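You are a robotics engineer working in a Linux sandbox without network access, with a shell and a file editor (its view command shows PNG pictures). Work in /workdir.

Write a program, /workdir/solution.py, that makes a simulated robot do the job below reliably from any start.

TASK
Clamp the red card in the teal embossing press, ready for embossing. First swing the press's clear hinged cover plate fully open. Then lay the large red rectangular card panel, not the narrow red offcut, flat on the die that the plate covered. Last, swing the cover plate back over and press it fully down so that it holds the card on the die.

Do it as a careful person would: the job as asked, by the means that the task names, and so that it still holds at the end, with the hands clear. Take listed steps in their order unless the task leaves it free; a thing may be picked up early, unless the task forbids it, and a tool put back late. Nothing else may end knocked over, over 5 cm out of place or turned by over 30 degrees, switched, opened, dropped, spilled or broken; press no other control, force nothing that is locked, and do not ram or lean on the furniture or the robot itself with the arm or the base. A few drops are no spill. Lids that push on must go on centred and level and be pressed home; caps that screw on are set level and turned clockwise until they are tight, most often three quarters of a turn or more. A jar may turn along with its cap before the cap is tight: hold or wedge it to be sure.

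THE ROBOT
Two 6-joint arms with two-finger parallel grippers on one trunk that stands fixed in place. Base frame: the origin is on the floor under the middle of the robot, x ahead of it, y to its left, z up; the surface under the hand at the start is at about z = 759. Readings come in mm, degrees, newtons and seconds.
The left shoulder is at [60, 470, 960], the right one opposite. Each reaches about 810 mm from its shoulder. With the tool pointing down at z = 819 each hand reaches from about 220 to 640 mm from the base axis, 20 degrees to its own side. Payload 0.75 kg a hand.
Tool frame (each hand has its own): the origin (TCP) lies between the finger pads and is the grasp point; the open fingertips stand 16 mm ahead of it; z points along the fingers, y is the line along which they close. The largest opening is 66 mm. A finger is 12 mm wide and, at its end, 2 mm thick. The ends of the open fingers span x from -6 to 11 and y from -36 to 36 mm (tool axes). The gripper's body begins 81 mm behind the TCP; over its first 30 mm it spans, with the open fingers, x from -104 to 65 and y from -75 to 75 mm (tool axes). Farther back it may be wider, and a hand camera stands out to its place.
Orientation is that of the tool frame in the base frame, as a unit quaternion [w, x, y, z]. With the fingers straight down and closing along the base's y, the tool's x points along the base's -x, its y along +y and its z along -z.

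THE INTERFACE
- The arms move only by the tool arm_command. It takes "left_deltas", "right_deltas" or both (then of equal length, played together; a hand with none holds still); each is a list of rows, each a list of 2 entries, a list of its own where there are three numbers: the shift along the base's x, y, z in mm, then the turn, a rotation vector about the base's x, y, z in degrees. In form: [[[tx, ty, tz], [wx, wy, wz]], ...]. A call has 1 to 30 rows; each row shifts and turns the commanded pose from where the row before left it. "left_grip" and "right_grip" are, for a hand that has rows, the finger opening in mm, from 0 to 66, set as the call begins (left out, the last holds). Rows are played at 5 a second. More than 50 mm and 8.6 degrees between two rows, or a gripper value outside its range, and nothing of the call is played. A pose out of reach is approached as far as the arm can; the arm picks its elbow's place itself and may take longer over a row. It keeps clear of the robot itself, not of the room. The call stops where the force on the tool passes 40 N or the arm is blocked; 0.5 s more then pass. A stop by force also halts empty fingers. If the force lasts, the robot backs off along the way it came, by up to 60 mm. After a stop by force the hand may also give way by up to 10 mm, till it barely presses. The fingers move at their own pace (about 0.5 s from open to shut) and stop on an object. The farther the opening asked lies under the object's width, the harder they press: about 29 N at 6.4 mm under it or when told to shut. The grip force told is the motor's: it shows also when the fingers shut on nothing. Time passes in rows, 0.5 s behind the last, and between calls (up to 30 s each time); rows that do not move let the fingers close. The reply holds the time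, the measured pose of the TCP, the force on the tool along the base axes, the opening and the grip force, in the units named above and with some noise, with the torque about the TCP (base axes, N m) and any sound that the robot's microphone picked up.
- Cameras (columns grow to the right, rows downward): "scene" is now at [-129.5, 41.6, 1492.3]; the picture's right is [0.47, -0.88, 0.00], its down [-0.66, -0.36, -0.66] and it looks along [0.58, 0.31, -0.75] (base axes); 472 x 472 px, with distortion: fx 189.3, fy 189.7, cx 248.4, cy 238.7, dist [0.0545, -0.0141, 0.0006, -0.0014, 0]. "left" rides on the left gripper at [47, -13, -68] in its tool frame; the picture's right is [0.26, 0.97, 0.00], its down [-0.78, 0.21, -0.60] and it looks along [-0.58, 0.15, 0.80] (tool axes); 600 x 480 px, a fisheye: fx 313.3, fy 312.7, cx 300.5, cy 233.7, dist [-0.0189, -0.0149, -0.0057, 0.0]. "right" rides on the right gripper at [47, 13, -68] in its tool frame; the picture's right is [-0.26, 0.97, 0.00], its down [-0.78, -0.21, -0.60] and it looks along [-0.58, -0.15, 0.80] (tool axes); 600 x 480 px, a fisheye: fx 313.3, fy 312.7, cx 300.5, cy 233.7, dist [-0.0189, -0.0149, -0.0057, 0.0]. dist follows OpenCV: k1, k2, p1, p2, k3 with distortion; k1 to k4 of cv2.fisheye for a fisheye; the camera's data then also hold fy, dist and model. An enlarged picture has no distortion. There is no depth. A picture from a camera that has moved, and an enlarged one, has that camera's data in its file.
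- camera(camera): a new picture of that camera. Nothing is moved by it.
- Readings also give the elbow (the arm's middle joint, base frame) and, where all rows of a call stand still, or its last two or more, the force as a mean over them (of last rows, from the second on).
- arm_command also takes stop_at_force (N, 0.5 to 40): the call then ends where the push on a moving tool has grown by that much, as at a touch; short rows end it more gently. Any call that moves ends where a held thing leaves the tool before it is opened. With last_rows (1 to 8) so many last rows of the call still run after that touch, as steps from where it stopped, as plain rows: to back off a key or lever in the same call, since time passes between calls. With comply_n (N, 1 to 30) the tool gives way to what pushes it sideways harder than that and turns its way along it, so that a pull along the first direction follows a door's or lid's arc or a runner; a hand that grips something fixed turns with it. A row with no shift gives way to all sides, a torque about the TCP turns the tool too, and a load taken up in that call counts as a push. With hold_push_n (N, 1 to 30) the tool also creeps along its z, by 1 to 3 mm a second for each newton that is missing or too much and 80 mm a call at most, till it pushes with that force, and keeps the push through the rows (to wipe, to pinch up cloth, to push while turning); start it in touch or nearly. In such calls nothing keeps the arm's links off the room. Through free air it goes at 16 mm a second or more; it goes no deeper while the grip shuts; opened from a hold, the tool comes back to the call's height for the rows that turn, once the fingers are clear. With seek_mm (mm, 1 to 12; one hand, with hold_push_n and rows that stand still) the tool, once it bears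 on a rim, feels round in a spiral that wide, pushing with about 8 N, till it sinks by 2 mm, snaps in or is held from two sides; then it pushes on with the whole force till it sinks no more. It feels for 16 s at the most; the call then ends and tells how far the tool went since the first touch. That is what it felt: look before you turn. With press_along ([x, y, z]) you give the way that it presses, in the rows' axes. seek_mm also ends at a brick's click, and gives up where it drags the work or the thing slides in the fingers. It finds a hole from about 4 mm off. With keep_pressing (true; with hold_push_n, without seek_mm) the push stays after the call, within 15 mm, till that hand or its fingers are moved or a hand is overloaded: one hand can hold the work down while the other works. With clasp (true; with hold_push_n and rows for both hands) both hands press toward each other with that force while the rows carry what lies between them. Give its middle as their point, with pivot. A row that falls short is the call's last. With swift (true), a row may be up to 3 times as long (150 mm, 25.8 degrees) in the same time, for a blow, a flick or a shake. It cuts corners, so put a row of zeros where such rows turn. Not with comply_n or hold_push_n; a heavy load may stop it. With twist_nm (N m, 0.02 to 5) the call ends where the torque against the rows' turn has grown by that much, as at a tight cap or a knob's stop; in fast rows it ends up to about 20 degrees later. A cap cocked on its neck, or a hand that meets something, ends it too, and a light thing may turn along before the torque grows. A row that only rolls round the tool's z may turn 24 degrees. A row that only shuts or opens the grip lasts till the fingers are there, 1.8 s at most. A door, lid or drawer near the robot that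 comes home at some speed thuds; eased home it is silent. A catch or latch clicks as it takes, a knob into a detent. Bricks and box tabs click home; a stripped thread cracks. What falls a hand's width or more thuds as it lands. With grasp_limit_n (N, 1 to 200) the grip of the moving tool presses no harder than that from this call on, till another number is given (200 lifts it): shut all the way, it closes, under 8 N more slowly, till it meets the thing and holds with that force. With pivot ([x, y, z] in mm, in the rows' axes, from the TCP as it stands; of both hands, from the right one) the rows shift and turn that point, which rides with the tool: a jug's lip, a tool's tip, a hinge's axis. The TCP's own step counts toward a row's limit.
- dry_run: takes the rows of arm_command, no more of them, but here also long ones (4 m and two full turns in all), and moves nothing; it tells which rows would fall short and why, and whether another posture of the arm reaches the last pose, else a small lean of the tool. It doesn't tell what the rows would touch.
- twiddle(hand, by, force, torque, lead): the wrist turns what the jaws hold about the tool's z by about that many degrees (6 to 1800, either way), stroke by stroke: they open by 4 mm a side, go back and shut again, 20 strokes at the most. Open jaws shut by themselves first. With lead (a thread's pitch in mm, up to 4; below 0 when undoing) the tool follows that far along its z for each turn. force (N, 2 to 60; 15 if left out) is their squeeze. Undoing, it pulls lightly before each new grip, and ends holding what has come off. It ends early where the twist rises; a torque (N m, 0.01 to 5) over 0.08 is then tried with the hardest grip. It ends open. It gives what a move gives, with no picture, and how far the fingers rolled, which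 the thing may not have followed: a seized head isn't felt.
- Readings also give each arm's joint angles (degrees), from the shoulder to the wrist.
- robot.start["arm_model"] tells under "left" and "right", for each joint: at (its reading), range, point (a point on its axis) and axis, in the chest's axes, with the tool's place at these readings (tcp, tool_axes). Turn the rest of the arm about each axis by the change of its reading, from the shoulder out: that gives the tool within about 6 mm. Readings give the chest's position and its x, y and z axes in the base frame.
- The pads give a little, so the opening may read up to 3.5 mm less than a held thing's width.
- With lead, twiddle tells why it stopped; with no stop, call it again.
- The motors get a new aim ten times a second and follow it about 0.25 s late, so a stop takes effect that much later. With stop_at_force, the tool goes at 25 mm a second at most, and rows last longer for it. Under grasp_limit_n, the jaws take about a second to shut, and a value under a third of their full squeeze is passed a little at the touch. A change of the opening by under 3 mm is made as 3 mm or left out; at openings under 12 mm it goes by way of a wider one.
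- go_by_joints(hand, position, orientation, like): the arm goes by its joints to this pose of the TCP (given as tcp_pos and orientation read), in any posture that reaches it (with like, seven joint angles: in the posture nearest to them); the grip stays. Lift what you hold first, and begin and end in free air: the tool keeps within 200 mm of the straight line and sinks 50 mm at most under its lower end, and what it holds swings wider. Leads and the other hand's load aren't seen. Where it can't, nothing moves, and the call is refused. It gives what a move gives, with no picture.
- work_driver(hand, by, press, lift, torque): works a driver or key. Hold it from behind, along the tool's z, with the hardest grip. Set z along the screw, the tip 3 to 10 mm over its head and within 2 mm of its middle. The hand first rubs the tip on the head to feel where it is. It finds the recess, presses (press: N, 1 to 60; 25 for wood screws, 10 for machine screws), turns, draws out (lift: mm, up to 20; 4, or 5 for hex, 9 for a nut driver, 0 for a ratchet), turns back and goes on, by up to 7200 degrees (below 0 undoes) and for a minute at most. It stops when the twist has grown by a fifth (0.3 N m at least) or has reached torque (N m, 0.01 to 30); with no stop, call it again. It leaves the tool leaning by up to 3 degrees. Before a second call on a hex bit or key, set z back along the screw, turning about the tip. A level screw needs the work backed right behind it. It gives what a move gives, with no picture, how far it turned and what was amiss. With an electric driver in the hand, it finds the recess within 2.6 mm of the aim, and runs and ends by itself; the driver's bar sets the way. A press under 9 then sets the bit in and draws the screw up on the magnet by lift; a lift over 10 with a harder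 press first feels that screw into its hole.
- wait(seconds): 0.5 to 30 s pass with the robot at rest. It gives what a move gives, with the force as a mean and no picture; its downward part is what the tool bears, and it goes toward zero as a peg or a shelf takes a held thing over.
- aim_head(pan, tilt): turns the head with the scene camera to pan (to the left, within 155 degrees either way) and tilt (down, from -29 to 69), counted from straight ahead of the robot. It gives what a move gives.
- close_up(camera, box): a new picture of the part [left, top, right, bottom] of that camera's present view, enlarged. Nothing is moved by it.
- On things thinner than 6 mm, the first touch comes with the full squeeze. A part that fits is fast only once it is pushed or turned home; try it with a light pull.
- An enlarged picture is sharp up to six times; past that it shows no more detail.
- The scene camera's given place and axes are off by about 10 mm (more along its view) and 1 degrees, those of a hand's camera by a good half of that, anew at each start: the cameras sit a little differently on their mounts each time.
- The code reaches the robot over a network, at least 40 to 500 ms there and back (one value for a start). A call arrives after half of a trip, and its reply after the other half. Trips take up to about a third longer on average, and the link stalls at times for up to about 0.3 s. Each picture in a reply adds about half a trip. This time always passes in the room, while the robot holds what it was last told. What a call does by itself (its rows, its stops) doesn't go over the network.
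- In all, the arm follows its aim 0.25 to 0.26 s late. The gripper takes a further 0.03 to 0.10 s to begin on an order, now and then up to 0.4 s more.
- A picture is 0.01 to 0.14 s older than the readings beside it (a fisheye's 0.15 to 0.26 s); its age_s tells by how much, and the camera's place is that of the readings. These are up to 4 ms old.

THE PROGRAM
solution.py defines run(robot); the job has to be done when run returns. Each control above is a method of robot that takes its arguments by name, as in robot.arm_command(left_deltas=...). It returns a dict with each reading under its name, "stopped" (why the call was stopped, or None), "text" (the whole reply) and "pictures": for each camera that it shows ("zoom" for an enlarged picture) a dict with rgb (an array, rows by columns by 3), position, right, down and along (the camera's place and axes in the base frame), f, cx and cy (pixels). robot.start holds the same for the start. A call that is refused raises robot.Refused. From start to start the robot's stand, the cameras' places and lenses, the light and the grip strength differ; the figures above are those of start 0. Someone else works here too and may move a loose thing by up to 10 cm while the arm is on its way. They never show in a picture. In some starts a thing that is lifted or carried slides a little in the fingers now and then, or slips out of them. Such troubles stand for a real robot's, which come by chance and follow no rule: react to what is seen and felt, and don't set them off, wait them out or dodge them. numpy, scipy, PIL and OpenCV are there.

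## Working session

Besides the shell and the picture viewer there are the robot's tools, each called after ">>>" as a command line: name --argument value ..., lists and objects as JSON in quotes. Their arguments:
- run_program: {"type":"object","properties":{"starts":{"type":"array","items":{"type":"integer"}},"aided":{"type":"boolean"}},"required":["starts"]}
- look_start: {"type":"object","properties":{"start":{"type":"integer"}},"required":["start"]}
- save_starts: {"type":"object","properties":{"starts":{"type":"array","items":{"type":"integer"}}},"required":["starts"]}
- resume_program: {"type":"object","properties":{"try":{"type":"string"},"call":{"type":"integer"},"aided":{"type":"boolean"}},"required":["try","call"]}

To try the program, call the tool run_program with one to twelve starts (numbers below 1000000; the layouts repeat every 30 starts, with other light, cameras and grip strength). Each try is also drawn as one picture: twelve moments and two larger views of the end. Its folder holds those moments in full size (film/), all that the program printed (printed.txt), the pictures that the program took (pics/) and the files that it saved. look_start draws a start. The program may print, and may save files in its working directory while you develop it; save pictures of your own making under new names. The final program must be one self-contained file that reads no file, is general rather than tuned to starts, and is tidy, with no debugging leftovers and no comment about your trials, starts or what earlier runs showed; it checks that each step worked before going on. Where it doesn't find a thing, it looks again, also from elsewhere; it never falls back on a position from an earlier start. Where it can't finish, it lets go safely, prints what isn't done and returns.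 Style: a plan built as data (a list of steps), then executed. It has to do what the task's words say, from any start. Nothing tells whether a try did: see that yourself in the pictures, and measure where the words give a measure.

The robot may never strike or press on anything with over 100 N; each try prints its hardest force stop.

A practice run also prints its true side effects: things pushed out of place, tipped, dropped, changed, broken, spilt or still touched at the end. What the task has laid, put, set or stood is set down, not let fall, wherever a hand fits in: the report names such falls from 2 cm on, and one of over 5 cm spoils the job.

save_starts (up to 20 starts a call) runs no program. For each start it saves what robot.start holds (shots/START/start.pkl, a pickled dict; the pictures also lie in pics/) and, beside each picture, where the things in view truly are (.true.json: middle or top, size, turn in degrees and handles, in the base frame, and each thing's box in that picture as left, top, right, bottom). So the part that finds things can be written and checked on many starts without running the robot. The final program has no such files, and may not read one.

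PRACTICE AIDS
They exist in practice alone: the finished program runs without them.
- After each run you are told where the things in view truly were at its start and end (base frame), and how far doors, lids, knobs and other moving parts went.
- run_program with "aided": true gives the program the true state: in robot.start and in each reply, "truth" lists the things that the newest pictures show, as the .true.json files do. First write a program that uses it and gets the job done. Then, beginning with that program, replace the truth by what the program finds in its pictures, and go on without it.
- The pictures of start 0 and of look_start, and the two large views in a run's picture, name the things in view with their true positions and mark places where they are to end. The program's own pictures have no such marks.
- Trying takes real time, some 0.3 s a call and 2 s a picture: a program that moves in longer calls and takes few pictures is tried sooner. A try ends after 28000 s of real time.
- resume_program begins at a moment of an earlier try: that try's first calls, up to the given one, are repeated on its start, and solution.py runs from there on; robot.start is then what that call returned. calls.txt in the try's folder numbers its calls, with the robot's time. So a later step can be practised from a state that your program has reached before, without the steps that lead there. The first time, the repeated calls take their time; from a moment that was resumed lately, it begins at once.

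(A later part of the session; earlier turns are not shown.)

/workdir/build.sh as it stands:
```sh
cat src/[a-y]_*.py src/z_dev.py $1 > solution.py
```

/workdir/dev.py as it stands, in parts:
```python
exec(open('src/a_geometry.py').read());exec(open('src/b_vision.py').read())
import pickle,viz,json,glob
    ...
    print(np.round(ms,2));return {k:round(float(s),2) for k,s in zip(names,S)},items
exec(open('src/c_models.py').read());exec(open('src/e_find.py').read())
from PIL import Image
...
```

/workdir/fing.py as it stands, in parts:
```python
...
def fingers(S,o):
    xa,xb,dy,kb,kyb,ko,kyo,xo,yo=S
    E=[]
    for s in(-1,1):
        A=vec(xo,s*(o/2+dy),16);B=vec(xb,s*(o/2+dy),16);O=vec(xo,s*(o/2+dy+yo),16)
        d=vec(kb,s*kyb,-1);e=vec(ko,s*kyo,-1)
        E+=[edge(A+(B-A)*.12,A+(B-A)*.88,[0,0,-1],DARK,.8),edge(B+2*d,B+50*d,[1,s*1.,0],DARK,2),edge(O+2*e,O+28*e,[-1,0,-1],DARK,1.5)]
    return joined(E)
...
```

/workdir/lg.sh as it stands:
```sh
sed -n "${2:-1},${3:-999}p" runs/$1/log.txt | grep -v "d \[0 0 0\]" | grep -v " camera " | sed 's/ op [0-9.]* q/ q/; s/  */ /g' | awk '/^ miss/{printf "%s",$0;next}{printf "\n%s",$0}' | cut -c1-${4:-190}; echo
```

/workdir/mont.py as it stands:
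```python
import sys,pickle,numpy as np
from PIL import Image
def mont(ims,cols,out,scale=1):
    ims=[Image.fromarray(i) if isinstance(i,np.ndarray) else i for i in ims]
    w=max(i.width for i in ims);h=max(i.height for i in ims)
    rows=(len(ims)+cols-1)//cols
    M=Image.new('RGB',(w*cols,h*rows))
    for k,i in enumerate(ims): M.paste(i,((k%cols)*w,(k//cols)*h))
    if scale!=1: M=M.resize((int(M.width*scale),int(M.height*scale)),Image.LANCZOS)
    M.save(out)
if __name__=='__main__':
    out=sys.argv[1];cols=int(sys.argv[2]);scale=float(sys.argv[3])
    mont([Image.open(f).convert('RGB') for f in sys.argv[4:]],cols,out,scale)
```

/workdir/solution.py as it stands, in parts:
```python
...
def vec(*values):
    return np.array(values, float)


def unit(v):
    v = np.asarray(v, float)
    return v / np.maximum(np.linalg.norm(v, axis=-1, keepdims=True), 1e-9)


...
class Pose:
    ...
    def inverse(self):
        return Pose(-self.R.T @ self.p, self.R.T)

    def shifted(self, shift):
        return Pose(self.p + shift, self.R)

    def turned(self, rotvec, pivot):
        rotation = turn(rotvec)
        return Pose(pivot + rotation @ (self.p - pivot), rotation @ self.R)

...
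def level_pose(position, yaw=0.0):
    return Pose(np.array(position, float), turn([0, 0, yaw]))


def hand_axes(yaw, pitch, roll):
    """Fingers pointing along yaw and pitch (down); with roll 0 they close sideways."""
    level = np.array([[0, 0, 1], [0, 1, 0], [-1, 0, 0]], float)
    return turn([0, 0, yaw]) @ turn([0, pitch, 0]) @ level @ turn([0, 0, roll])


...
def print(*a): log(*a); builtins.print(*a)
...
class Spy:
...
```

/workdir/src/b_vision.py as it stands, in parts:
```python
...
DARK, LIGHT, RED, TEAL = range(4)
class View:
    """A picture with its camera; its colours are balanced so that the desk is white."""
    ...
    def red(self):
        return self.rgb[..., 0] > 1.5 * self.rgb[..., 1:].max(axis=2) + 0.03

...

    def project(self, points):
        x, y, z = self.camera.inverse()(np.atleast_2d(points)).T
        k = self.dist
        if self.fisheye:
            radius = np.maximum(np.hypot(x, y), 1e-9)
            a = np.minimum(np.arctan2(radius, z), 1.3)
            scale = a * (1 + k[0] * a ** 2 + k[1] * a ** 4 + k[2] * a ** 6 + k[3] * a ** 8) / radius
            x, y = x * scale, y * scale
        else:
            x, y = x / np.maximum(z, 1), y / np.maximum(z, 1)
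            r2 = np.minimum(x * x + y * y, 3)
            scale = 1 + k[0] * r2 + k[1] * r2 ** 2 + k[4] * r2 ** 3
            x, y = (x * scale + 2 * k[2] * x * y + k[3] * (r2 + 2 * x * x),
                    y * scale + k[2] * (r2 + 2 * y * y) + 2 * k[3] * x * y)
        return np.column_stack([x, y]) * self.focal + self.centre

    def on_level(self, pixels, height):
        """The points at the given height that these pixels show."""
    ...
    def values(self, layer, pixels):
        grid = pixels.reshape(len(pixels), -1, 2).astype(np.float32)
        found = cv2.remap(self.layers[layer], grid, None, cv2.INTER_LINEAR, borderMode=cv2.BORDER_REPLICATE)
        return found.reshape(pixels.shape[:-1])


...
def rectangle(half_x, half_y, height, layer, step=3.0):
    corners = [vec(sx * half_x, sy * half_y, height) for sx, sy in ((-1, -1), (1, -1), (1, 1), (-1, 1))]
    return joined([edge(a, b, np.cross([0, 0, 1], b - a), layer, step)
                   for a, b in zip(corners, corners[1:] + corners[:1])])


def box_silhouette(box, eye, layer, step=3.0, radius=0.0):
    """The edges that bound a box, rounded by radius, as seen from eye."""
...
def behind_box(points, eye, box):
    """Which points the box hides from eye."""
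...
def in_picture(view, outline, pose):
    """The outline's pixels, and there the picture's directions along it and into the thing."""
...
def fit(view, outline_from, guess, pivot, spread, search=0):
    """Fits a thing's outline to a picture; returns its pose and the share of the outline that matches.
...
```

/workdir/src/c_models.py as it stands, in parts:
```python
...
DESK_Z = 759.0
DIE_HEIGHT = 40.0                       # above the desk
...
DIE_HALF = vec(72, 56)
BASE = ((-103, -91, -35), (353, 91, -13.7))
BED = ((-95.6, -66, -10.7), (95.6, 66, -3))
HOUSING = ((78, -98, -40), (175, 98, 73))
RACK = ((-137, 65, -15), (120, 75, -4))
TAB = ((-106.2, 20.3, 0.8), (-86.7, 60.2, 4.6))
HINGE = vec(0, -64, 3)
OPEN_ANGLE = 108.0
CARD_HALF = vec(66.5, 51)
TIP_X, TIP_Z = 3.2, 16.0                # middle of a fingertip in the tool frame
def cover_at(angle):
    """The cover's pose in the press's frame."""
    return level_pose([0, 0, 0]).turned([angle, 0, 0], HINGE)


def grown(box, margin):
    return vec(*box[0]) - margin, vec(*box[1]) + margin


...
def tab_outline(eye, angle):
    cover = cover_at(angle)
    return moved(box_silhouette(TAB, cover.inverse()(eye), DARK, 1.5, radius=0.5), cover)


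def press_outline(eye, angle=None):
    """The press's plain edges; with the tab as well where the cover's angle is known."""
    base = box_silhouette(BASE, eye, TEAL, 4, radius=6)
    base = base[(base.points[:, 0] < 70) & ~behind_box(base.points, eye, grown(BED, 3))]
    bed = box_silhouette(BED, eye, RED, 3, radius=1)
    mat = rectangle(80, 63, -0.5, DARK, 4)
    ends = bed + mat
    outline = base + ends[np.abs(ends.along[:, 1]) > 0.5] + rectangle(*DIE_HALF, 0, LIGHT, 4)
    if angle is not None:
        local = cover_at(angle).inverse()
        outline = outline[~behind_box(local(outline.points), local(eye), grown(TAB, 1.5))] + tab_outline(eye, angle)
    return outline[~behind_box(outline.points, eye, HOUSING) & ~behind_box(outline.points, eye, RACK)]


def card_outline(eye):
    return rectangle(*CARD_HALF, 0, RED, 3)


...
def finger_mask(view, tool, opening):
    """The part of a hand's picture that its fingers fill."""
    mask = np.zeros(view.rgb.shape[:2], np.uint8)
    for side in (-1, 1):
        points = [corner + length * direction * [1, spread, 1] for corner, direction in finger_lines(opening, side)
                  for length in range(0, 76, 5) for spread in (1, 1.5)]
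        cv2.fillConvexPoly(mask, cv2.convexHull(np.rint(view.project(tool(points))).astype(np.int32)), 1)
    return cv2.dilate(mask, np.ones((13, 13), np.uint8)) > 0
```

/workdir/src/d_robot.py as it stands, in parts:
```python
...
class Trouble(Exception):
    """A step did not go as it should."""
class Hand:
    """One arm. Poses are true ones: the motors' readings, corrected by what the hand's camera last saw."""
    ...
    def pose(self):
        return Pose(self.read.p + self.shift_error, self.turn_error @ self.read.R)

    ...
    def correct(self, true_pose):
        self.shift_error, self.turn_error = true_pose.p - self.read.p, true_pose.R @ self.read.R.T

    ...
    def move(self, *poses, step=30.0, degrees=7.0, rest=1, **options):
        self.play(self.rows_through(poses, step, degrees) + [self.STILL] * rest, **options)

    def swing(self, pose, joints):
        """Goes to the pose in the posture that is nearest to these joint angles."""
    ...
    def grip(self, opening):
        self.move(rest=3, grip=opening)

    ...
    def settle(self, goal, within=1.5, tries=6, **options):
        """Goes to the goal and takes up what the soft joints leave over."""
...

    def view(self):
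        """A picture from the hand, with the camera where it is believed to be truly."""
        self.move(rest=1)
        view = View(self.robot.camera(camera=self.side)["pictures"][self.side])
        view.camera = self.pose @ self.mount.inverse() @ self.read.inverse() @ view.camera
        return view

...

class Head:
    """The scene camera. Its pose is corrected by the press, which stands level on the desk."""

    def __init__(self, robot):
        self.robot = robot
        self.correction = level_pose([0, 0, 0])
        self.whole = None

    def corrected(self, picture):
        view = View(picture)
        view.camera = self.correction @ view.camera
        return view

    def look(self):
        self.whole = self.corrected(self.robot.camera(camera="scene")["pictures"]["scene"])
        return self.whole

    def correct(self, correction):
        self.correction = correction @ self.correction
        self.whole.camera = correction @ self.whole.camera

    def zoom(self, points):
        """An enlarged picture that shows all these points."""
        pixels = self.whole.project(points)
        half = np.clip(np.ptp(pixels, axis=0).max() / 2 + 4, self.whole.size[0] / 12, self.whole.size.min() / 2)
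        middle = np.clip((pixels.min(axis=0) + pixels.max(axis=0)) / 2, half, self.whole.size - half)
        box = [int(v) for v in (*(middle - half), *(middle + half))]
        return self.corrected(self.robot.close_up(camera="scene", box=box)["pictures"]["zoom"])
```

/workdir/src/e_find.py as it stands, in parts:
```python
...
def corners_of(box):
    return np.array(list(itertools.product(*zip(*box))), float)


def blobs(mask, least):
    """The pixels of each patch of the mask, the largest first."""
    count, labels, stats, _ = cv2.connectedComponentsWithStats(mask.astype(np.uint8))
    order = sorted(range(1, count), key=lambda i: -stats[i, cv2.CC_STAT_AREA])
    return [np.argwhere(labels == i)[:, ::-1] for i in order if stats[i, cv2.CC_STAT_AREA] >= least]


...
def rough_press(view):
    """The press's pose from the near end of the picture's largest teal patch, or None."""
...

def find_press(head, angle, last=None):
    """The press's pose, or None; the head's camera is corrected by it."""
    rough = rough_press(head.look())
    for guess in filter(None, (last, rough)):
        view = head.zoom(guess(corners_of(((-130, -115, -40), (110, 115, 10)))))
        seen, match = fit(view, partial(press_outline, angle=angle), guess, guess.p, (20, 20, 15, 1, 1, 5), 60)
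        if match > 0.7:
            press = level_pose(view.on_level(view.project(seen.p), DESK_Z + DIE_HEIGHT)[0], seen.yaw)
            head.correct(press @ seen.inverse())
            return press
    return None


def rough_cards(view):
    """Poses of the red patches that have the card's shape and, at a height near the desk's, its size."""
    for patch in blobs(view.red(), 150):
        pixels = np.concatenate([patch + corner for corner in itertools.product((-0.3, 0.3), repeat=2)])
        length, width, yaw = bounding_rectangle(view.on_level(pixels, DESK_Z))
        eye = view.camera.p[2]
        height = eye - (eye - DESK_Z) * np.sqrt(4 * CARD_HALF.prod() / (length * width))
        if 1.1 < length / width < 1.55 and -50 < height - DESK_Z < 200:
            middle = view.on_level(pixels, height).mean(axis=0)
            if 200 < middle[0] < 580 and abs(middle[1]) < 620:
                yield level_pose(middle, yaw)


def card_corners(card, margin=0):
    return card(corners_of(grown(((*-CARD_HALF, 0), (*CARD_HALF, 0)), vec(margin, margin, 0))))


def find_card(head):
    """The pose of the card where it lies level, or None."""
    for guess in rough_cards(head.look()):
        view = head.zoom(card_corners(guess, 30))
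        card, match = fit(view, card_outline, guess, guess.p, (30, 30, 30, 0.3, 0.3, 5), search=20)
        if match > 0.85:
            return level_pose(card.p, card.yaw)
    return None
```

```bash
cd /workdir && for r in 012_start0 012_start1; do sh lg.sh $r 1 999 175 | grep -A99 "HELD" | sed 's/close_up scene cover 108.0 bed 0.0//' | grep -v "^LOC"; grep -E "finger_outline" runs/$r/log.txt; done; cd runs/012_start1;  python3 ../../mont.py /tmp/m.png 5 0.64 $(ls fit*.jpg | tail -7 | head -5) $(ls pics/*left.png | tail -6 | head -5) $(ls pics/*zoom.png | tail -7 | head -5) && echo ok
```

```text
HELD [-0.3 0.4 0.1] [-0. 0.7 -0. ]
 #64 t88.2 l d [ 8. -284. 5.2] p [340.2, 111.0, 899.8] F [-6.4, 9.2, 5.3] q [ 43 17 138 -27 -51 103]  miss [ 4.7 3.4 -3.1] [ 1.7 -0.3 -0.4]
 fit14 press_outline 0.82 shift [ 5.5 -3.3 -1.9] turn [ 0.3 -1.1 0.2] at [410.9 44.3 797.7] 0.4s
 #67  card [407.0, 74.0, 878.0] -91.0 17
 fit15 card_outline 0.95 shift [ 1.3 -0.1 0. ] turn [-0.2 -0.7 0.4] at [405.3 50.9 878.4] 0.2s
CARD [ 1.7 3.9 79.4] [13.9 9.7 -0.1]
 #68 t91.6 l d [ 0.5 -7.1 -42.3] p [340.0, 104.4, 856.6] F [-5.0, 6.3, 7.9] q [ 44 28 136 -23 -61 97]  miss [-1. 0.1 0.6] [-0. -0. -0.3]
 fit16 press_outline 1.00 shift [-0.9 -1. 0.9] turn [ 0.1 -0.7 -0. ] at [403.3 46.1 800.5] 0.2s
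 #71  card [409.0, 67.0, 837.0] -91.0 16
 fit17 card_outline 0.95 shift [ 2.7 -0.7 -0.2] turn [ 0.2 -1.6 0.4] at [407.6 44.4 835.5] 0.2s
CARD [ 4.2 -2.6 36.5] [12.8 8.6 0.2]
 #72 t94.9 l d [ -1.8 0.3 -12.3] p [338.0, 104.7, 845.6] F [-4.2, 6.0, 7.4] q [ 44 30 136 -22 -62 97]  miss [-0.3 0.2 1.2] [ 0. -0.1 0.2]
 fit18 press_outline 0.96 shift [-0.8 0.1 0.6] turn [ 0.1 -0.9 0. ] at [403.4 47.3 800.3] 0.0s
 #75  card [406.0, 68.0, 825.0] -91.0 16
 fit19 card_outline 0.95 shift [ 0.4 0.4 -0.2] turn [ 0. -1. 0.1] at [406.3 45. 822.4] 0.2s
CARD [ 2.8 -2. 23.4] [12.5 9.3 0.3]
tip [-45.3 29.7 40.8]
 #77  card [406.0, 68.0, 817.0] -90.0 13
 #80 t101.5 l d [ 3.6 -6.5 -4.6] p [339.9, 101.6, 826.2] F [-1.0, 3.9, -10.4] q [ 48 29 135 -14 -51 91]  miss [ 0.4 1.9 -2.2] [ 0.2 0. -0.3]
 #81  card [407.0, 67.0, 808.0] -89.0 9
 #84 t104.2 l d [ 0.2 -3.6 -3.9] p [339.4, 98.6, 821.8] F [-1.5, 4.2, -10.8] q [ 51 26 132 -8 -36 90]  miss [-0.9 0.9 -0.9] [ 0.5 0.2 -0.1]
 #85 t105.5 l d [ -1.3 1.5 -11.6] p [340.9, 97.5, 823.2] F [-4.2, 7.8, 7.0] q [ 51 26 132 -7 -37 90]  miss [ 0.6 -0.2 0.5] [ 0.3 -0.3 0.1]
 #86  card [408.0, 65.0, 807.0] -89.0 9
 #89 t108.6 l d [-5.6 10.8 9.4] p [333.2, 105.7, 822.5] F [6.1, -8.9, -10.3] q [ 51 25 135 -7 -39 90]  miss [-1.5 -0.3 -0.2] [-0.1 0. -0.1]
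 #90  card [405.0, 69.0, 805.0] -89.0 5
 #93 t111.5 l d [-3.9 8.4 0.1] p [329.6, 113.8, 823.4] F [5.4, -8.7, -9.8] q [ 51 24 137 -8 -40 90]  miss [ 0.4 -0.5 0.7] [-0.2 0.1 0.2]
 #94  card [405.0, 70.0, 804.0] -90.0 5
 #97 t114.2 l d [-5.1 8. -0.6] p [324.8, 121.9, 824.3] F [5.5, -9.1, -8.4] q [ 50 23 139 -8 -42 90]  miss [ 1.2 -0.7 1.6] [-0.3 -0.5 -0.4]
 #98  card [404.0, 69.0, 799.0] -89.0 0
 #101 t117.4 l d [-20.4 60.8 78.5] p [307.7, 180.3, 907.7] F [7.5, -8.8, -8.9] q [ 44 -2 149 -24 -28 102]  miss [ 2.5 -1.6 2.3] [-0.1 0.3 -0.1]
 #102  card [404.0, 69.0, 799.0] -89.0 0
 fit20 card_outline 1.00 shift [-1.5 -0.8 -0. ] turn [-0. 0.1 0.9] at [402. 46.3 799. ] 0.3s
LAID [-1.4 -0.8 -0. ] 0.8833206089539298

    fit02 finger_outline 1.00 shift [-1.5  0.4 -1.1] turn [0.  0.  0.6] at [ 298.  -380.9 1030.1] 0.3s
    fit03 finger_outline 0.99 shift [-3.6 -4.7  2.5] turn [-0.1 -0.2 -0.4] at [ 296.   557.5 1054.1] 0.4s
HELD [-0.1 0.1 0.2] [ 0.1 0.3 -0.4]
 #59 t103.6 l d [ 16.8 -284.3 5.2] p [364.8, 23.8, 895.0] F [-7.4, 11.7, 5.0] q [ 52 26 120 -15 -40 102]  miss [ 1.8 5.4 -6. ] [ 1.4 -0.5 -0.6]
 fit14 press_outline 0.82 shift [-3.7 -3.1 3.1] turn [-0.1 -0.6 1.2] at [422.2 -7.4 802.8] 0.4s
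 #62  card [412.0, -27.0, 873.0] -92.0 17
 fit15 card_outline 0.95 shift [ 1.7 -1.3 1. ] turn [ 0.6 -1.6 1. ] at [431.7 -1.8 871.9] 0.2s
CARD [ 7.8 3.1 72.9] [15. 8. -0.4]
 #63 t108.6 l d [ -5.7 -8.6 -34.4] p [359.4, 15.0, 859.3] F [-5.8, 10.6, 7.5] q [ 55 33 119 -8 -47 97]  miss [ 0.1 -0.3 0.1] [ 0.2 -0.3 0. ]
 fit16 press_outline 0.86 shift [-2.5 0.1 0.2] turn [ 0.3 -3.4 -0. ] at [424.7 -4.7 801.9] 0.2s
 #66  card [408.0, -34.0, 839.0] -90.0 16
 fit17 card_outline 0.95 shift [ 1.4 -1.3 2.7] turn [ 0.7 -5.1 1. ] at [429. -9.8 837.1] 0.2s
CARD [ 5.1 -4.8 38.1] [13.1 7.7 1.3]
 #67 t113.6 l d [ -2.5 8.2 -18.1] p [358.3, 17.0, 845.7] F [1.7, -5.1, 5.7] q [ 54 35 119 -10 -48 100]  miss [ 0.2 -0.9 -1. ] [-0.1 0. 0.3]
 fit18 press_outline 0.87 shift [0.5 0.4 0.5] turn [ 0. -0.8 -0. ] at [425. -4.6 800.2] 0.0s
 #70  card [405.0, -32.0, 823.0] -91.0 17
 fit19 card_outline 0.94 shift [0.7 1.5 0.4] turn [ 0.4 -0.6 -0. ] at [426. -6.8 820.4] 0.2s
CARD [ 2.1 -1.8 21.4] [13.1 9.9 0.2]
tip [-43.7 30.3 37.7]
 #72  card [404.0, -30.0, 817.0] -90.0 12
 #75 t123.3 l d [ 4.9 -13.7 8.8] p [360.4, 13.9, 829.6] F [-0.7, 5.6, -10.1] q [ 57 35 117 2 -39 87]  miss [ 1.1 1.4 -1.6] [ 0.2 0. -0.5]
 #76  card [409.0, -34.0, 809.0] -90.0 10
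 #79 t127.5 l d [-0.5 -2.3 -5.4] p [360.2, 11.8, 824.1] F [-0.2, 2.5, -10.5] q [ 59 33 114 14 -27 78]  miss [ 0.1 1.3 -1.3] [ 0.2 -0.5 -0. ]
 #80 t129.2 l d [-0.4 -1.7 1.4] p [358.6, 9.3, 824.1] F [-2.7, 3.2, -10.7] q [ 59 33 113 14 -26 79]  miss [-1.5 -1.2 -1.3] [ 0.5 0.2 -0.3]
 #81 t130.8 l d [ 2.1 6.4 -1.9] p [362.1, 10.4, 828.0] F [6.5, -13.0, -10.1] q [ 59 33 114 14 -27 79]  miss [ 2. -0.1 2.6] [-0.3 -0.3 0.3]
 #82 t132.4 l d [ -5.2 4.6 -23.6] p [361.4, 11.5, 826.5] F [3.3, -3.0, 3.1] q [ 59 33 114 14 -27 79]  miss [1.3 1. 1.1] [-0.2 0.1 0.4]
 #83 t133.9 l d [-1.3 -1. -1.1] p [359.5, 11.7, 823.5] F [2.4, -1.1, 5.7] q [ 59 33 114 14 -27 79]  miss [-0.6 1.2 -1.9] [0.2 0.1 0.2]
 #84 t135.5 l d [ 3.1 -5.5 6.6] p [359.3, 10.5, 823.2] F [-7.4, 11.2, 3.6] q [ 59 33 114 14 -26 79]  miss [-0.8 0. -2.2] [ 0.4 0.1 -0.2]
 #85  card [410.0, -35.0, 807.0] -90.0 9
 #88 t140.3 l d [-4.7 8.1 18.2] p [355.5, 17.9, 828.3] F [8.5, -13.0, -9.4] q [ 59 32 116 13 -29 80]  miss [ 1.3 -0.7 2.9] [-0.6 -0.7 -0.1]
 #89  card [410.0, -35.0, 807.0] -90.0 8
 #92 t144.9 l d [-9.2 7. -3. ] p [347.1, 24.5, 826.2] F [7.8, -11.6, -10.6] q [ 60 31 118 13 -29 80]  miss [-1.3 -2.2 0.8] [-0. -0.1 -0.3]
 #93  card [408.0, -34.0, 805.0] -89.0 6
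 #96 t149.6 l d [-4.2 10. -0.8] p [340.9, 33.4, 826.1] F [6.3, -13.1, -10.1] q [ 60 30 121 12 -30 81]  miss [-1.6 -1.4 0.7] [-0.2 -0. -0.4]
 #97  card [408.0, -34.0, 799.0] -89.0 0
 #100 t154.6 l d [-18.4 62. 78.5] p [324.2, 92.8, 911.2] F [6.2, -13.1, -9.1] q [ 57 8 133 11 -22 80]  miss [ 3.3 -1. 5. ] [-0.3 0.1 0.3]
 #101  card [408.0, -34.0, 799.0] -89.0 0
 fit20 card_outline 1.00 shift [ 2.9 -3.7 -0. ] turn [0. 0.1 1. ] at [426.8 -8.8 799. ] 0.2s
LAID [ 2.8 -3.8 -0. ] 0.9805978018860692

    fit02 finger_outline 1.00 shift [ 3.1 -8.8  2. ] turn [0.  0.4 0. ] at [ 301.7 -390.2 1029.3] 0.4s
    fit03 finger_outline 1.00 shift [-7.   4.9 -7. ] turn [-0.  -0.3 -0. ] at [ 295.3  568.5 1050.2] 0.4s
ok
```

View /tmp/m.png

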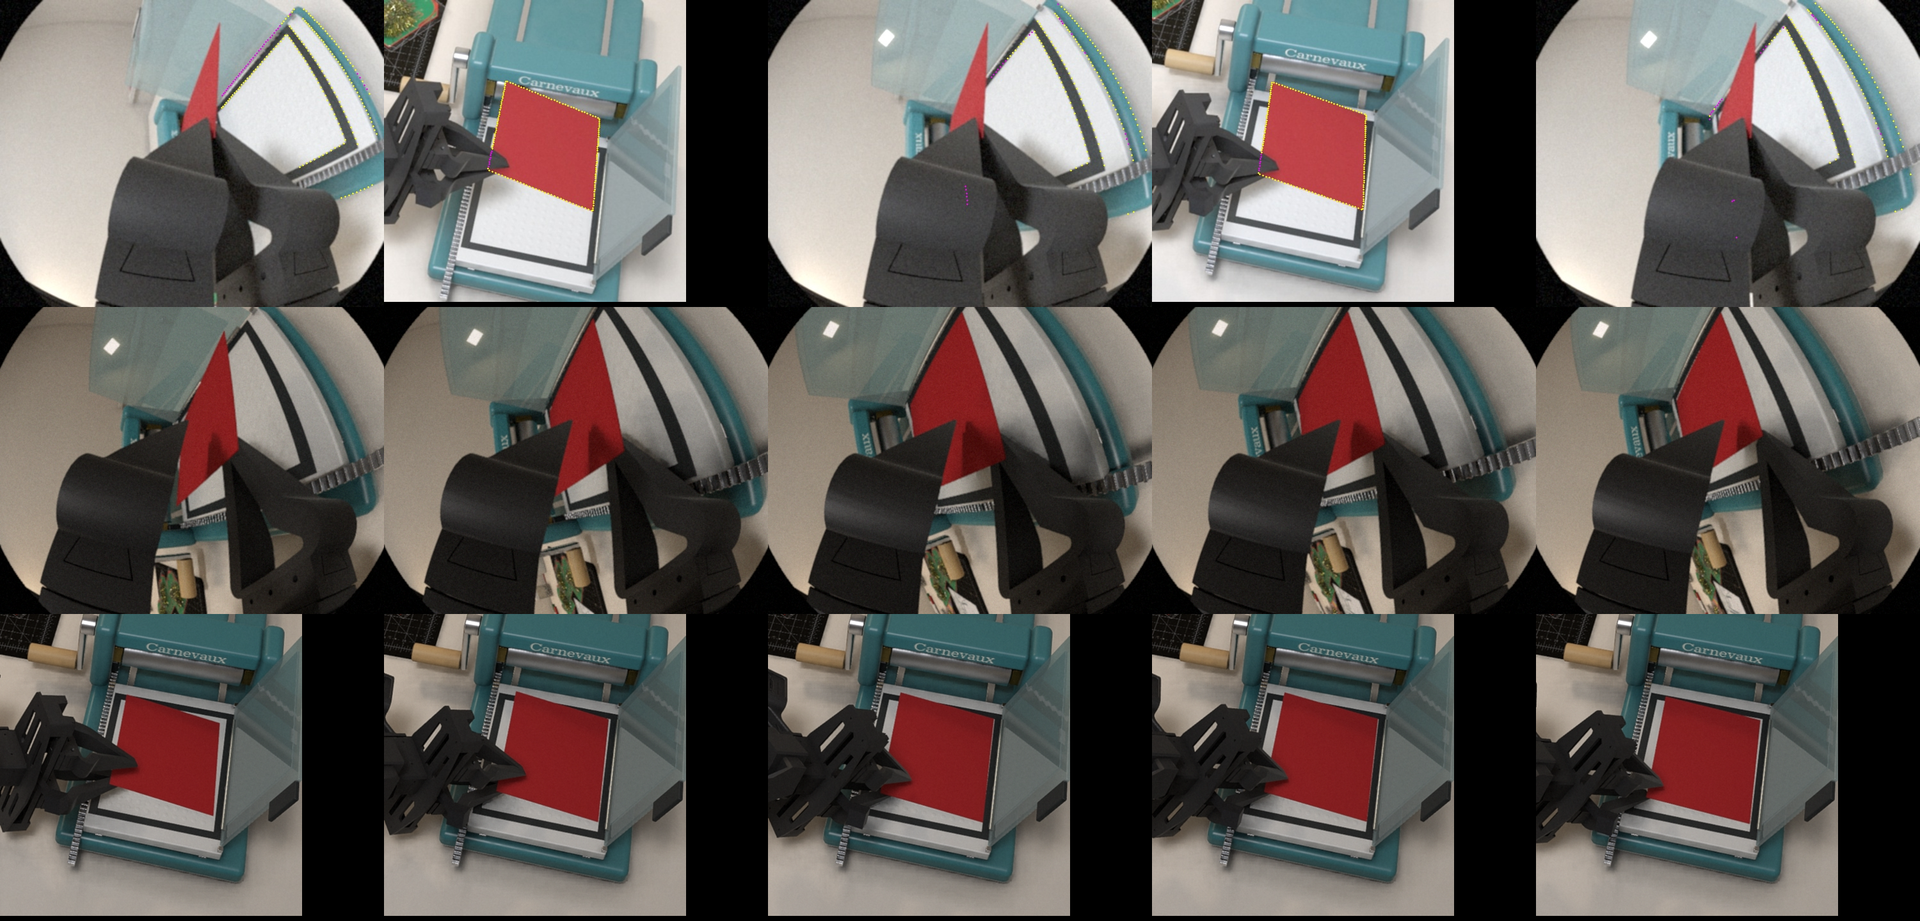

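```bash
cd /workdir && python3 - <<'E'
s=open('src/c_models.py').read()
s=s.replace("HINGE = vec(0, -64, 3)","PLATE = ((-88, -64, 0), (88, 64, 3))\nHINGE = vec(0, -64, 3)")
a=s.index('def press_outline');b=s.index('def card_outline')
s=s[:a]+'''def press_outline(eye, angle):
    """The press's plain edges with the cover at about this angle; with the tab's where the cover is at rest."""
    base = box_silhouette(BASE, eye, TEAL, 4, radius=6)
    base = base[(base.points[:, 0] < 70) & ~behind_box(base.points, eye, grown(BED, 3))]
    ends = box_silhouette(BED, eye, RED, 3, radius=1) + rectangle(80, 63, -0.5, DARK, 4)
    outline = base + ends[np.abs(ends.along[:, 1]) > 0.5] + rectangle(*DIE_HALF, 0, LIGHT, 4)
    at_rest, local = angle in (0, OPEN_ANGLE), cover_at(angle).inverse()
    for part in (TAB, PLATE) if angle else (TAB,):
        outline = outline[~behind_box(local(outline.points), local(eye), grown(part, 1.5 if at_rest else 5))]
    if at_rest:
        outline += tab_outline(eye, angle)
    return outline[~behind_box(outline.points, eye, HOUSING) & ~behind_box(outline.points, eye, RACK)]


'''+s[b:]
s=s.replace("for length in range(0, 76, 5) for spread in (1, 1.5)]","for length in range(0, 76, 5) for spread in (1, 1.8)]")
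open('src/c_models.py','w').write(s)

s=open('src/b_vision.py').read()
s=s.replace('''    def project(self''','''    def hide(self, mask, margin):
        self.hidden |= cv2.dilate(mask.astype(np.uint8), np.ones((2 * margin + 1,) * 2, np.uint8)) > 0
        return self

    def project(self''',1)
open('src/b_vision.py','w').write(s)
s=open('src/c_models.py').read().replace("    return cv2.dilate(mask, np.ones((13, 13), np.uint8)) > 0","    return mask");open('src/c_models.py','w').write(s)

s=open('src/d_robot.py').read()
a=s.index("    def view(self)");b=s.index("class Head")
s=s[:a]+'''    def picture(self):
        """A picture from the hand, with the camera where it is believed to be truly."""
        self.move()
        view = View(self.robot.camera(camera=self.side)["pictures"][self.side])
        view.camera = self.pose @ self.mount.inverse() @ self.read.inverse() @ view.camera
        return view

    def look(self):
        view = self.picture()
        return view.hide(finger_mask(view, self.pose, self.opening), 6)

    def calibrate_camera(self):
        """Finds from the fingers in the picture how the camera sits on its mount."""
        view = self.picture()
        seen, match = fit(view, partial(finger_outline, opening=self.opening), self.pose, view.camera.p,
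                          (5, 5, 5, 0.6, 0.6, 0.6), search=60)
        if match > 0.92:
            self.mount = self.mount @ self.pose.inverse() @ seen
        return match > 0.92

    def locate(self, view, outline_from, thing, spread, search):
        """Corrects the hand's pose by a thing whose pose is known; tells whether the thing was seen."""
        seen, match = fit(view, outline_from, thing, self.pose.p, spread, search)
        if match > 0.7:
            self.correct(thing @ seen.inverse() @ self.pose)
        return match > 0.7


'''+s[b:]
open('src/d_robot.py','w').write(s)

s=open('src/e_find.py').read()
a=s.index('def find_press');b=s.index('def rough_cards')
s=s[:a]+'''def cover_angle(view, press):
    """The cover's angle from where its dark tab is seen, or None."""
    def score(angle):
        outline = tab_outline(press.inverse()(view.camera.p), angle)
        pixels, _, across = in_picture(view, outline, press)
        contrast = view.values(DARK, pixels + 1.5 * across) - view.values(DARK, pixels - 1.5 * across)
        return np.mean(np.tanh(contrast / 0.1))

    angle = max(np.arange(-2, OPEN_ANGLE + 4, 0.5), key=score)
    return float(angle) if score(angle) > 0.4 else None


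def find_press(head, angle, last):
    """The press's pose and its cover's angle, or None; the head's camera is corrected by the press."""
    rough = rough_press(head.look())
    for guess in filter(None, (last, rough)):
        view = head.zoom(guess(corners_of(((-125, -115, -40), (100, 105, 10)))).tolist()
                         + guess(cover_at(OPEN_ANGLE)(corners_of(grown(TAB, 10)))).tolist())
        seen, match = fit(view.hide(view.red(), 2), partial(press_outline, angle=angle), guess, guess.p,
                          (20, 20, 15, 1, 1, 5), search=60)
        if match > 0.65:
            press = level_pose(view.on_level(view.project(seen.p), DESK_Z + DIE_HEIGHT)[0], seen.yaw)
            head.correct(press @ seen.inverse())
            return press, cover_angle(view, seen)
    return None


'''+s[b:]
s=s.replace("-50 < height - DESK_Z < 200","-50 < height - DESK_Z < 220").replace("(30, 30, 30, 0.3, 0.3, 5), search=20)","(40, 40, 40, 0.3, 0.3, 5), search=20)")
s=s.replace("        height = eye - (eye - DESK_Z) * np.sqrt(4 * CARD_HALF.prod() / (length * width))","        height = eye - (eye - DESK_Z) * np.sqrt(4 * CARD_HALF.prod() / (length * width))").replace("product((-0.3, 0.3), repeat=2)","product((-0.1, 0.1), repeat=2)")
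s=s.replace('''    for patch in blobs(view.red(), 150):
        pixels = np.concatenate([patch + corner for corner in itertools.product((-0.1, 0.1), repeat=2)])
''','''    for pixels in blobs(view.red(), 150):
''')
open('src/e_find.py','w').write(s)
E
cat > src/f_job.py <<'E'


# ---------------------------------------------------------------- poses of the hands

HEAD_AIMS = ((15, 52), (0, 55), (30, 50), (15, 40))
PARK = {"left": Pose(vec(300, 560, 1050), hand_axes(80, 90, 0)),
        "right": Pose(vec(300, -380, 1020), hand_axes(0, 90, 0))}
READY = {"left": Pose(vec(310, 480, 1020), hand_axes(-62, 10, -90)),
         "right": Pose(vec(280, -260, 1020), hand_axes(20, 30, 135))}
READY_JOINTS = {"left": (-40, -10, 0, 150, -90, -90, 100), "right": (75, -10, 0, 140, 80, -60, 100)}

# How far a pose may be off in a fit: mm along, and degrees about, the base's axes.
FAR_OFF, OFF, NEARLY = (14, 14, 14, 3, 3, 3), (6, 6, 6, 2, 2, 2), (3, 3, 3, 1, 1, 1)

CAGE = 26.0                             # the opening that holds the tab loosely
PINCH = vec(-47, 33, 0)                 # where the fingertips meet on the card
FAR_CORNER = vec(CARD_HALF[0], -CARD_HALF[1], 0)


def lower_tip_at(point, axes, opening, side):
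    """The tool's pose that puts the tip of the finger on this side at the point."""
    return Pose(point - axes @ vec(TIP_X, side * opening / 2, TIP_Z), axes)


def tab_hold(angle):
    """The right hand, in the press's frame, with the tab between its fingers.

    Near the bed only the lower fingertip fits under the tab's corner, and the hand comes from above
    and from the side to clear the desk and the robot. Higher up it goes deeper and lines up with the hinge.
    """
    tip = vec(np.interp(angle, (6, 12, 28), (-101.2, -99, -86)), np.interp(angle, (12, 40), (27.3, 36)),
              np.interp(angle, (12, 25, 60, 108), (-6, -12, -12, -9)))
    ahead = hand_axes(np.interp(angle, (10, 40, 70), (45, 15, 0)), np.interp(angle, (30, 90), (30, 20)), 0)[:, 2]
    sideways = unit(np.cross(cover_at(min(angle, 100)).R[:, 2], ahead))
    axes = np.column_stack([sideways, np.cross(ahead, sideways), ahead])
    return lower_tip_at(cover_at(angle)(tip), axes, CAGE, -1)


def backed(pose, distance, up=0.0):
    """The pose drawn back, level, from where the fingers point, and raised."""
    return pose.shifted(-distance * unit(pose.R[:, 2] * [1, 1, 0]) + [0, 0, up])


def tipped_card(height):
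    """The card, in the press's frame, tipped so that the hand clears the desk; its far corner is at this height."""
    return level_pose([0, 0, 0]).turned(16 * vec(0.8, 0.6, 0), FAR_CORNER).shifted([0, 0, height])


# ---------------------------------------------------------------- the job

class Job:
    def __init__(self, robot):
        self.robot = robot
        self.left, self.right, self.head = Hand(robot, "left"), Hand(robot, "right"), Head(robot)
        self.press = None               # the press's pose
        self.angle = 0.0                # its cover's angle as last seen
        self.held = None                # the card's pose in the left hand's frame

    # ---- looking

    def search(self, finder, what):
        """Looks with the head, turning it until the thing is found."""
        for pan, tilt in HEAD_AIMS:
            self.head.aim(pan, tilt)
            found = finder(self.head)
            if found is not None:
                return found
        raise Trouble(f"{what} is not to be seen")

    def see_press(self, expected):
        self.press, self.angle = self.search(partial(find_press, angle=expected, last=self.press), "the press")
        if self.angle is None:
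            raise Trouble("the cover's tab is not to be seen")

    def locate_by_press(self, hand, angle, spread, search):
        view = hand.look()
        return hand.locate(view.hide(view.red(), 3), partial(press_outline, angle=angle), self.press, spread, search)

    def see_held_card(self):
        """Measures from the head where the card sits in the hand."""
        guess = self.left.pose @ self.held
        view = self.head.zoom(card_corners(guess, 35))
        seen, match = fit(view, card_outline, guess, guess.p, (8, 8, 1.5, 1, 1, 6), search=30)
        if match < 0.75:
            raise Trouble("the card is not in the hand")
        self.held = self.left.pose.inverse() @ seen

    def card_on_press(self):
        """The pose, in the press's frame, of the card where it lies flat on the die, or None."""
        view = self.head.zoom(card_corners(self.press, 50))
        seen, match = fit(view, card_outline, self.press, self.press.p, (15, 15, 0.1, 0.1, 0.1, 8), search=48)
        return self.press.inverse() @ seen if match > 0.8 else None

    # ---- checks

    def knows_press(self):
        self.see_press(0)
        return True

    def cover_is_open(self):
        self.see_press(OPEN_ANGLE)
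        return self.angle > OPEN_ANGLE - 3

    def cover_is_shut(self):
        self.see_press(0)
        return self.angle < 3

    def card_is_held(self):
        self.see_held_card()
        return True

    def card_is_on_die(self):
        card = self.card_on_press()
        return card is not None and np.all(np.abs(card_corners(card)[:, :2]) < DIE_HALF + 0.5)

    def card_is_clamped(self):
        return self.cover_is_shut() and self.card_is_on_die()

    # ---- actions

    def get_ready(self):
        for hand in (self.right, self.left):
            for yaw in (0, -30, 30, -60):
                hand.move(PARK[hand.side].turned([0, 0, yaw], PARK[hand.side].p), grip=66)
                if hand.calibrate_camera():
                    break
            hand.swing(READY[hand.side], READY_JOINTS[hand.side])

    def reach_tab(self, angle):
        hand, hold = self.right, self.press @ tab_hold(angle)
        if angle < 45:
            way = ((40, 100, FAR_OFF, 66), (34, 45, OFF, 30), (24, 14, OFF, 15), (13, 0, NEARLY, 15))
        else:
            way = ((50, 70, FAR_OFF, 66), (45, 20, OFF, 30), (32, 0, NEARLY, 15))
        for distance, up, spread, search in way:
            hand.settle(backed(hold, distance, up), within=1.5 + up / 6, grip=CAGE if angle < 45 and up < 20 else 60)
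            if not self.locate_by_press(hand, angle, spread, search):
                raise Trouble("the right hand does not see the press")
        hand.settle(hold, step=5, within=1.5 if angle < 45 else 3)
        hand.grip(CAGE)

    def swing_cover(self, angles, looks=()):
        for angle in angles:
            self.right.move(self.press @ tab_hold(angle), step=6)
            if angle in looks:
                self.locate_by_press(self.right, angle, NEARLY, 15)

    def open_cover(self):
        self.reach_tab(0)
        self.swing_cover((6, 12, *range(20, 109, 8), 112))
        self.right.move(backed(self.right.pose, 45), grip=40, step=10)
        self.right.move(backed(self.right.pose, 0, 70), READY["right"])

    def take_card(self):
        hand, card = self.left, self.search(find_card, "the card")
        axes = hand_axes(np.clip(-62 - card.yaw, -75, -50), 0, -90)
        pinch = lower_tip_at(PINCH, axes, 0, 1)
        for distance, up, spread, search in ((20, 100, FAR_OFF, 66), (35, 45, OFF, 30), (35, 32, NEARLY, 15)):
            hand.settle(backed(card @ pinch, distance, up), within=up / 8, grip=44)
            if not hand.locate(hand.look(), card_outline, card, spread, search):
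                raise Trouble("the left hand does not see the card")
        hand.settle(backed(card @ pinch, 30), within=2.5)
        if not hand.locate(hand.look(), card_outline, card, (0.5, 0.5, 4, 1, 1, 0.5), 0):
            raise Trouble("the card is no longer in its place")
        hand.settle(card @ pinch, step=8)
        hand.grip(0)
        hand.move(backed(card @ pinch, 0, 30), step=10)
        guess = hand.pose @ pinch.inverse()
        seen, match = fit(hand.look(), card_outline, guess, hand.pose.p, (1, 1, 4, 4, 4, 1), 15)
        self.held = hand.pose.inverse() @ (seen if match > 0.7 else guess)

    def lay_card(self):
        hand = self.left

        def holding(height):
            return self.press @ tipped_card(height) @ self.held.inverse()

        hand.move(holding(60).shifted([0, 120, 10]), holding(50))
        for height, spread, search in ((50, OFF, 40), (15, NEARLY, 15), (2, NEARLY, 0)):
            hand.settle(holding(height), within=1.5 + height / 6, step=10)
            self.locate_by_press(hand, OPEN_ANGLE, spread, search)
            self.see_held_card()
        hand.settle(holding(0), within=2)
        tip = self.held.inverse()([TIP_X, 0, TIP_Z]) * [1, 1, 0]
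        yaw = np.degrees(np.arctan2(*(self.press.R.T @ hand.pose.R)[1::-1, 2]))
        hand.grip(20)
        for distance, up, pitch in ((1, 12, 25), (4, 5, 33), (14, 5, 33), (34, 5, 33)):
            lowered = lower_tip_at(tip, hand_axes(yaw + (pitch - 16) / 2.5, pitch, -90), 20, 1)
            hand.move(self.press @ backed(lowered, distance, up), step=5)
        hand.move(backed(hand.pose, 30, 100), READY["left"])

    def close_cover(self):
        self.reach_tab(OPEN_ANGLE)
        self.swing_cover((*range(100, 19, -8), 12, 6, 2, 0), looks=(52, 28))
        self.right.move(backed(self.right.pose, 20), step=5)
        self.right.move(backed(self.right.pose, 10, 30))

    def press_cover(self):
        hand = self.right
        self.locate_by_press(hand, 0, OFF, 30)
        on_plate = self.press @ lower_tip_at(vec(-70, 36, PLATE[1][2] + 2), hand_axes(45, 38, 90), 0, -1)
        hand.move(backed(on_plate, 0, 25), grip=0)
        hand.settle(backed(on_plate, 0, 2), within=2.5, step=8)
        hand.move(rest=15, hold_push_n=15, press_along=[0, 0, -1])
        hand.move(backed(on_plate, 0, 50), step=10)
        hand.move(backed(hand.pose, 30, 80), READY["right"])


@dataclass
class Step:
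    name: str
    act: object
    check: object


PLAN = [
    Step("find the press", Job.get_ready, Job.knows_press),
    Step("swing the cover plate open", Job.open_cover, Job.cover_is_open),
    Step("take the card", Job.take_card, Job.card_is_held),
    Step("lay the card on the die", Job.lay_card, Job.card_is_on_die),
    Step("swing the cover plate back", Job.close_cover, lambda job: True),
    Step("press the cover plate down", Job.press_cover, Job.card_is_clamped),
]


def run(robot):
    job = Job(robot)
    for step in PLAN:
        step.act(job)
        print(step.name, step.check(job), job.angle)
E
python3 - <<'E'
s=open('/workdir/src/d_robot.py').read()
s=s.replace('''        self.whole = None

''','''        self.aimed = self.whole = None

    def aim(self, pan, tilt):
        if (pan, tilt) != self.aimed:
            self.robot.aim_head(pan=pan, tilt=tilt)
            self.aimed = pan, tilt

''')
open('/workdir/src/d_robot.py','w').write(s)
E
cat > e0.py <<'E'
_run = run
def run(robot): _run(Spy(robot))
E
sh build.sh e0.py; python3 -c "import ast;ast.parse(open('solution.py').read())"
```

```text
(no output)
```

>>> run_program --starts '[0,1]' --aided true

```text
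start 0: the program ran to its end; ended at 189 s after 138 calls; force stops 0; side effects: none; picture: runs/013_start0/film.png
truly, at the start (base frame, mm): press cover plate middle [403.0, 71.0, 801.0], turned to -0.0 degrees (shut 0.0, open 108.0); card panel middle [400.0, 350.0, 857.0], turned -90.0 degrees; die of the embossing press top [405.0, 70.0, 799.0], turned -90.0 degrees; floating hinge of the press cover middle [405.0, 6.0, 801.0], slid to -0.3 (shut 0.0, open 1.0); press bed middle [405.0, 72.0, 794.0], slid to 0.0 (shut 0.0, open 250.0); roller bearings middle [530.0, 70.0, 823.0], slid to -0.0 (shut 0.0, open 3.0); press roller middle [530.0, 70.0, 820.0], turned to -0.0 degrees (shut 0.0, open 360.0); embossing press middle [530.0, 70.0, 815.0], turned -90.0 degrees; pen pot middle [400.0, 350.0, 808.0], turned -90.0 degrees; press crank middle [530.0, 196.0, 809.0], turned to 0.0 degrees (shut 0.0, open 1800.0)
truly, at the end (base frame, mm): press cover plate middle [403.0, 71.0, 803.0], turned to 0.0 degrees (shut 0.0, open 108.0); card panel middle [381.0, 88.0, 800.0], turned -90.0 degrees; die of the embossing press top [405.0, 70.0, 799.0], turned -90.0 degrees; pen pot middle [400.0, 350.0, 808.0], turned -90.0 degrees; floating hinge of the press cover middle [405.0, 6.0, 802.0], slid to 0.9 (shut 0.0, open 1.0); press bed middle [405.0, 72.0, 794.0], slid to 0.0 (shut 0.0, open 250.0); press crank middle [530.0, 196.0, 809.0], turned to 0.1 degrees (shut 0.0, open 1800.0); paper sheet middle [581.0, 705.0, 761.0], its own corners [[560.0, 832.0, 759.0], [457.0, 738.0, 759.0], [602.0, 578.0, 762.0], [705.0, 672.0, 762.0]], 100% lying open; cover of the winter card middle [648.0, 430.0, 763.0], turned to -0.0 degrees (shut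 0.0, open 170.0); winter card middle [648.0, 430.0, 762.0], turned -90.0 degrees; paper sheet middle [584.0, 710.0, 761.0], its own corners [[560.0, 836.0, 759.0], [459.0, 740.0, 759.0], [607.0, 583.0, 762.0], [709.0, 679.0, 762.0]], 100% lying open; roller bearings middle [530.0, 70.0, 823.0], slid to -0.0 (shut 0.0, open 3.0)
truly, parts that move: press cover plate turns from 0 (shut) to 108 (open) degrees: -0 at the start, -0 to 108 on the way, 0 at the end; floating hinge of the press cover slides from 0 (shut) to 1 (open) mm: -0.3 at the start, -0.6 to 1.2 on the way, 0.9 at the end; press bed slides from 0 (shut) to 250 (open) mm: 0 at the start, 0 to 0 on the way, 0 at the end; roller bearings slides from 0 (shut) to 3 (open) mm: -0 at the start, -0 to -0 on the way, -0 at the end; press roller turns from 0 (shut) to 360 (open) degrees: -0 at the start, -0 to -0 on the way, 0 at the end; press crank turns from 0 (shut) to 1800 (open) degrees: 0 at the start, 0 to 0.1 on the way, 0.1 at the end; cover of the winter card turns from 0 (shut) to 170 (open) degrees: -0 at the start, -0 to -0 on the way, -0 at the end
find the press True -1.0
swing the cover plate open False 86.0
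take the card True 86.0
lay the card on the die False 86.0
swing the cover plate back True 86.0
press the cover plate down False 89.5

start 1: the program crashed; ended at 189 s after 111 calls; force stops 0; side effects: none; picture: runs/013_start1/film.png
truly, at the start (base frame, mm): press cover plate middle [403.0, -29.0, 801.0], turned to -0.0 degrees (shut 0.0, open 108.0); card panel middle [400.0, 250.0, 857.0], turned -90.0 degrees; die of the embossing press top [405.0, -30.0, 799.0], turned -90.0 degrees; floating hinge of the press cover middle [405.0, -94.0, 801.0], slid to -0.3 (shut 0.0, open 1.0); press bed middle [405.0, -28.0, 794.0], slid to 0.0 (shut 0.0, open 250.0); pen pot middle [400.0, 250.0, 808.0], turned -90.0 degrees; roller bearings middle [530.0, -30.0, 823.0], slid to -0.0 (shut 0.0, open 3.0); press roller middle [530.0, -30.0, 820.0], turned to -0.0 degrees (shut 0.0, open 360.0); embossing press middle [530.0, -30.0, 815.0], turned -90.0 degrees; press crank middle [530.0, 97.0, 809.0], turned to 0.0 degrees (shut 0.0, open 1800.0); gift tag middle [676.0, 174.0, 769.0], turned -124.0 degrees
truly, at the end (base frame, mm): press cover plate middle [403.0, -114.0, 863.0], turned to 108.0 degrees (shut 0.0, open 108.0); card panel middle [402.0, -33.0, 799.0], turned -88.0 degrees; die of the embossing press top [405.0, -30.0, 799.0], turned -90.0 degrees; floating hinge of the press cover middle [405.0, -94.0, 801.0], slid to -0.6 (shut 0.0, open 1.0); press bed middle [405.0, -28.0, 794.0], slid to 0.0 (shut 0.0, open 250.0); roller bearings middle [530.0, -30.0, 823.0], slid to -0.0 (shut 0.0, open 3.0); press roller middle [530.0, -30.0, 820.0], turned to 0.0 degrees (shut 0.0, open 360.0); embossing press middle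 [530.0, -30.0, 815.0], turned -90.0 degrees; pen pot middle [400.0, 250.0, 808.0], turned -90.0 degrees; press crank middle [530.0, 97.0, 809.0], turned to 0.1 degrees (shut 0.0, open 1800.0); paper sheet middle [581.0, 605.0, 761.0], its own corners [[560.0, 732.0, 759.0], [456.0, 638.0, 759.0], [602.0, 478.0, 762.0], [705.0, 572.0, 762.0]], 100% lying open; paper sheet middle [584.0, 610.0, 761.0], its own corners [[560.0, 736.0, 759.0], [459.0, 640.0, 759.0], [607.0, 483.0, 762.0], [708.0, 579.0, 762.0]], 100% lying open
truly, parts that move: press cover plate turns from 0 (shut) to 108 (open) degrees: -0 at the start, -0 to 108 on the way, 108 at the end; floating hinge of the press cover slides from 0 (shut) to 1 (open) mm: -0.3 at the start, -0.6 to 1.2 on the way, -0.6 at the end; press bed slides from 0 (shut) to 250 (open) mm: 0 at the start, 0 to 0 on the way, 0 at the end; roller bearings slides from 0 (shut) to 3 (open) mm: -0 at the start, -0 to -0 on the way, -0 at the end; press roller turns from 0 (shut) to 360 (open) degrees: -0 at the start, -0 to -0 on the way, 0 at the end; press crank turns from 0 (shut) to 1800 (open) degrees: 0 at the start, 0 to 0.1 on the way, 0.1 at the end; cover of the winter card turns from 0 (shut) to 170 (open) degrees: -0 at the start, -0 to -0 on the way, -0 at the end
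find the press True -1.0
swing the cover plate open True 108.0
take the card True 108.0
lay the card on the die True 108.0
Traceback (most recent call last):
  File "solution.py", line 914, in run
    def run(robot): _run(Spy(robot))
                    ~~~~^^^^^^^^^^^^
  File "solution.py", line 863, in run
    step.act(job)
    ~~~~~~~~^^^^^
  File "solution.py", line 827, in close_cover
    self.reach_tab(OPEN_ANGLE)
    ~~~~~~~~~~~~~~^^^^^^^^^^^^
  File "solution.py", line 773, in reach_tab
    hand.settle(hold, step=5, within=1.5 if angle < 45 else 3)
    ~~~~~~~~~~~^^^^^^^^^^^^^^^^^^^^^^^^^^^^^^^^^^^^^^^^^^^^^^^
  File "solution.py", line 487, in settle
    raise Trouble(f"the {self.side} hand does not get to its place")
<run_path>.Trouble: the right hand does not get to its place
```

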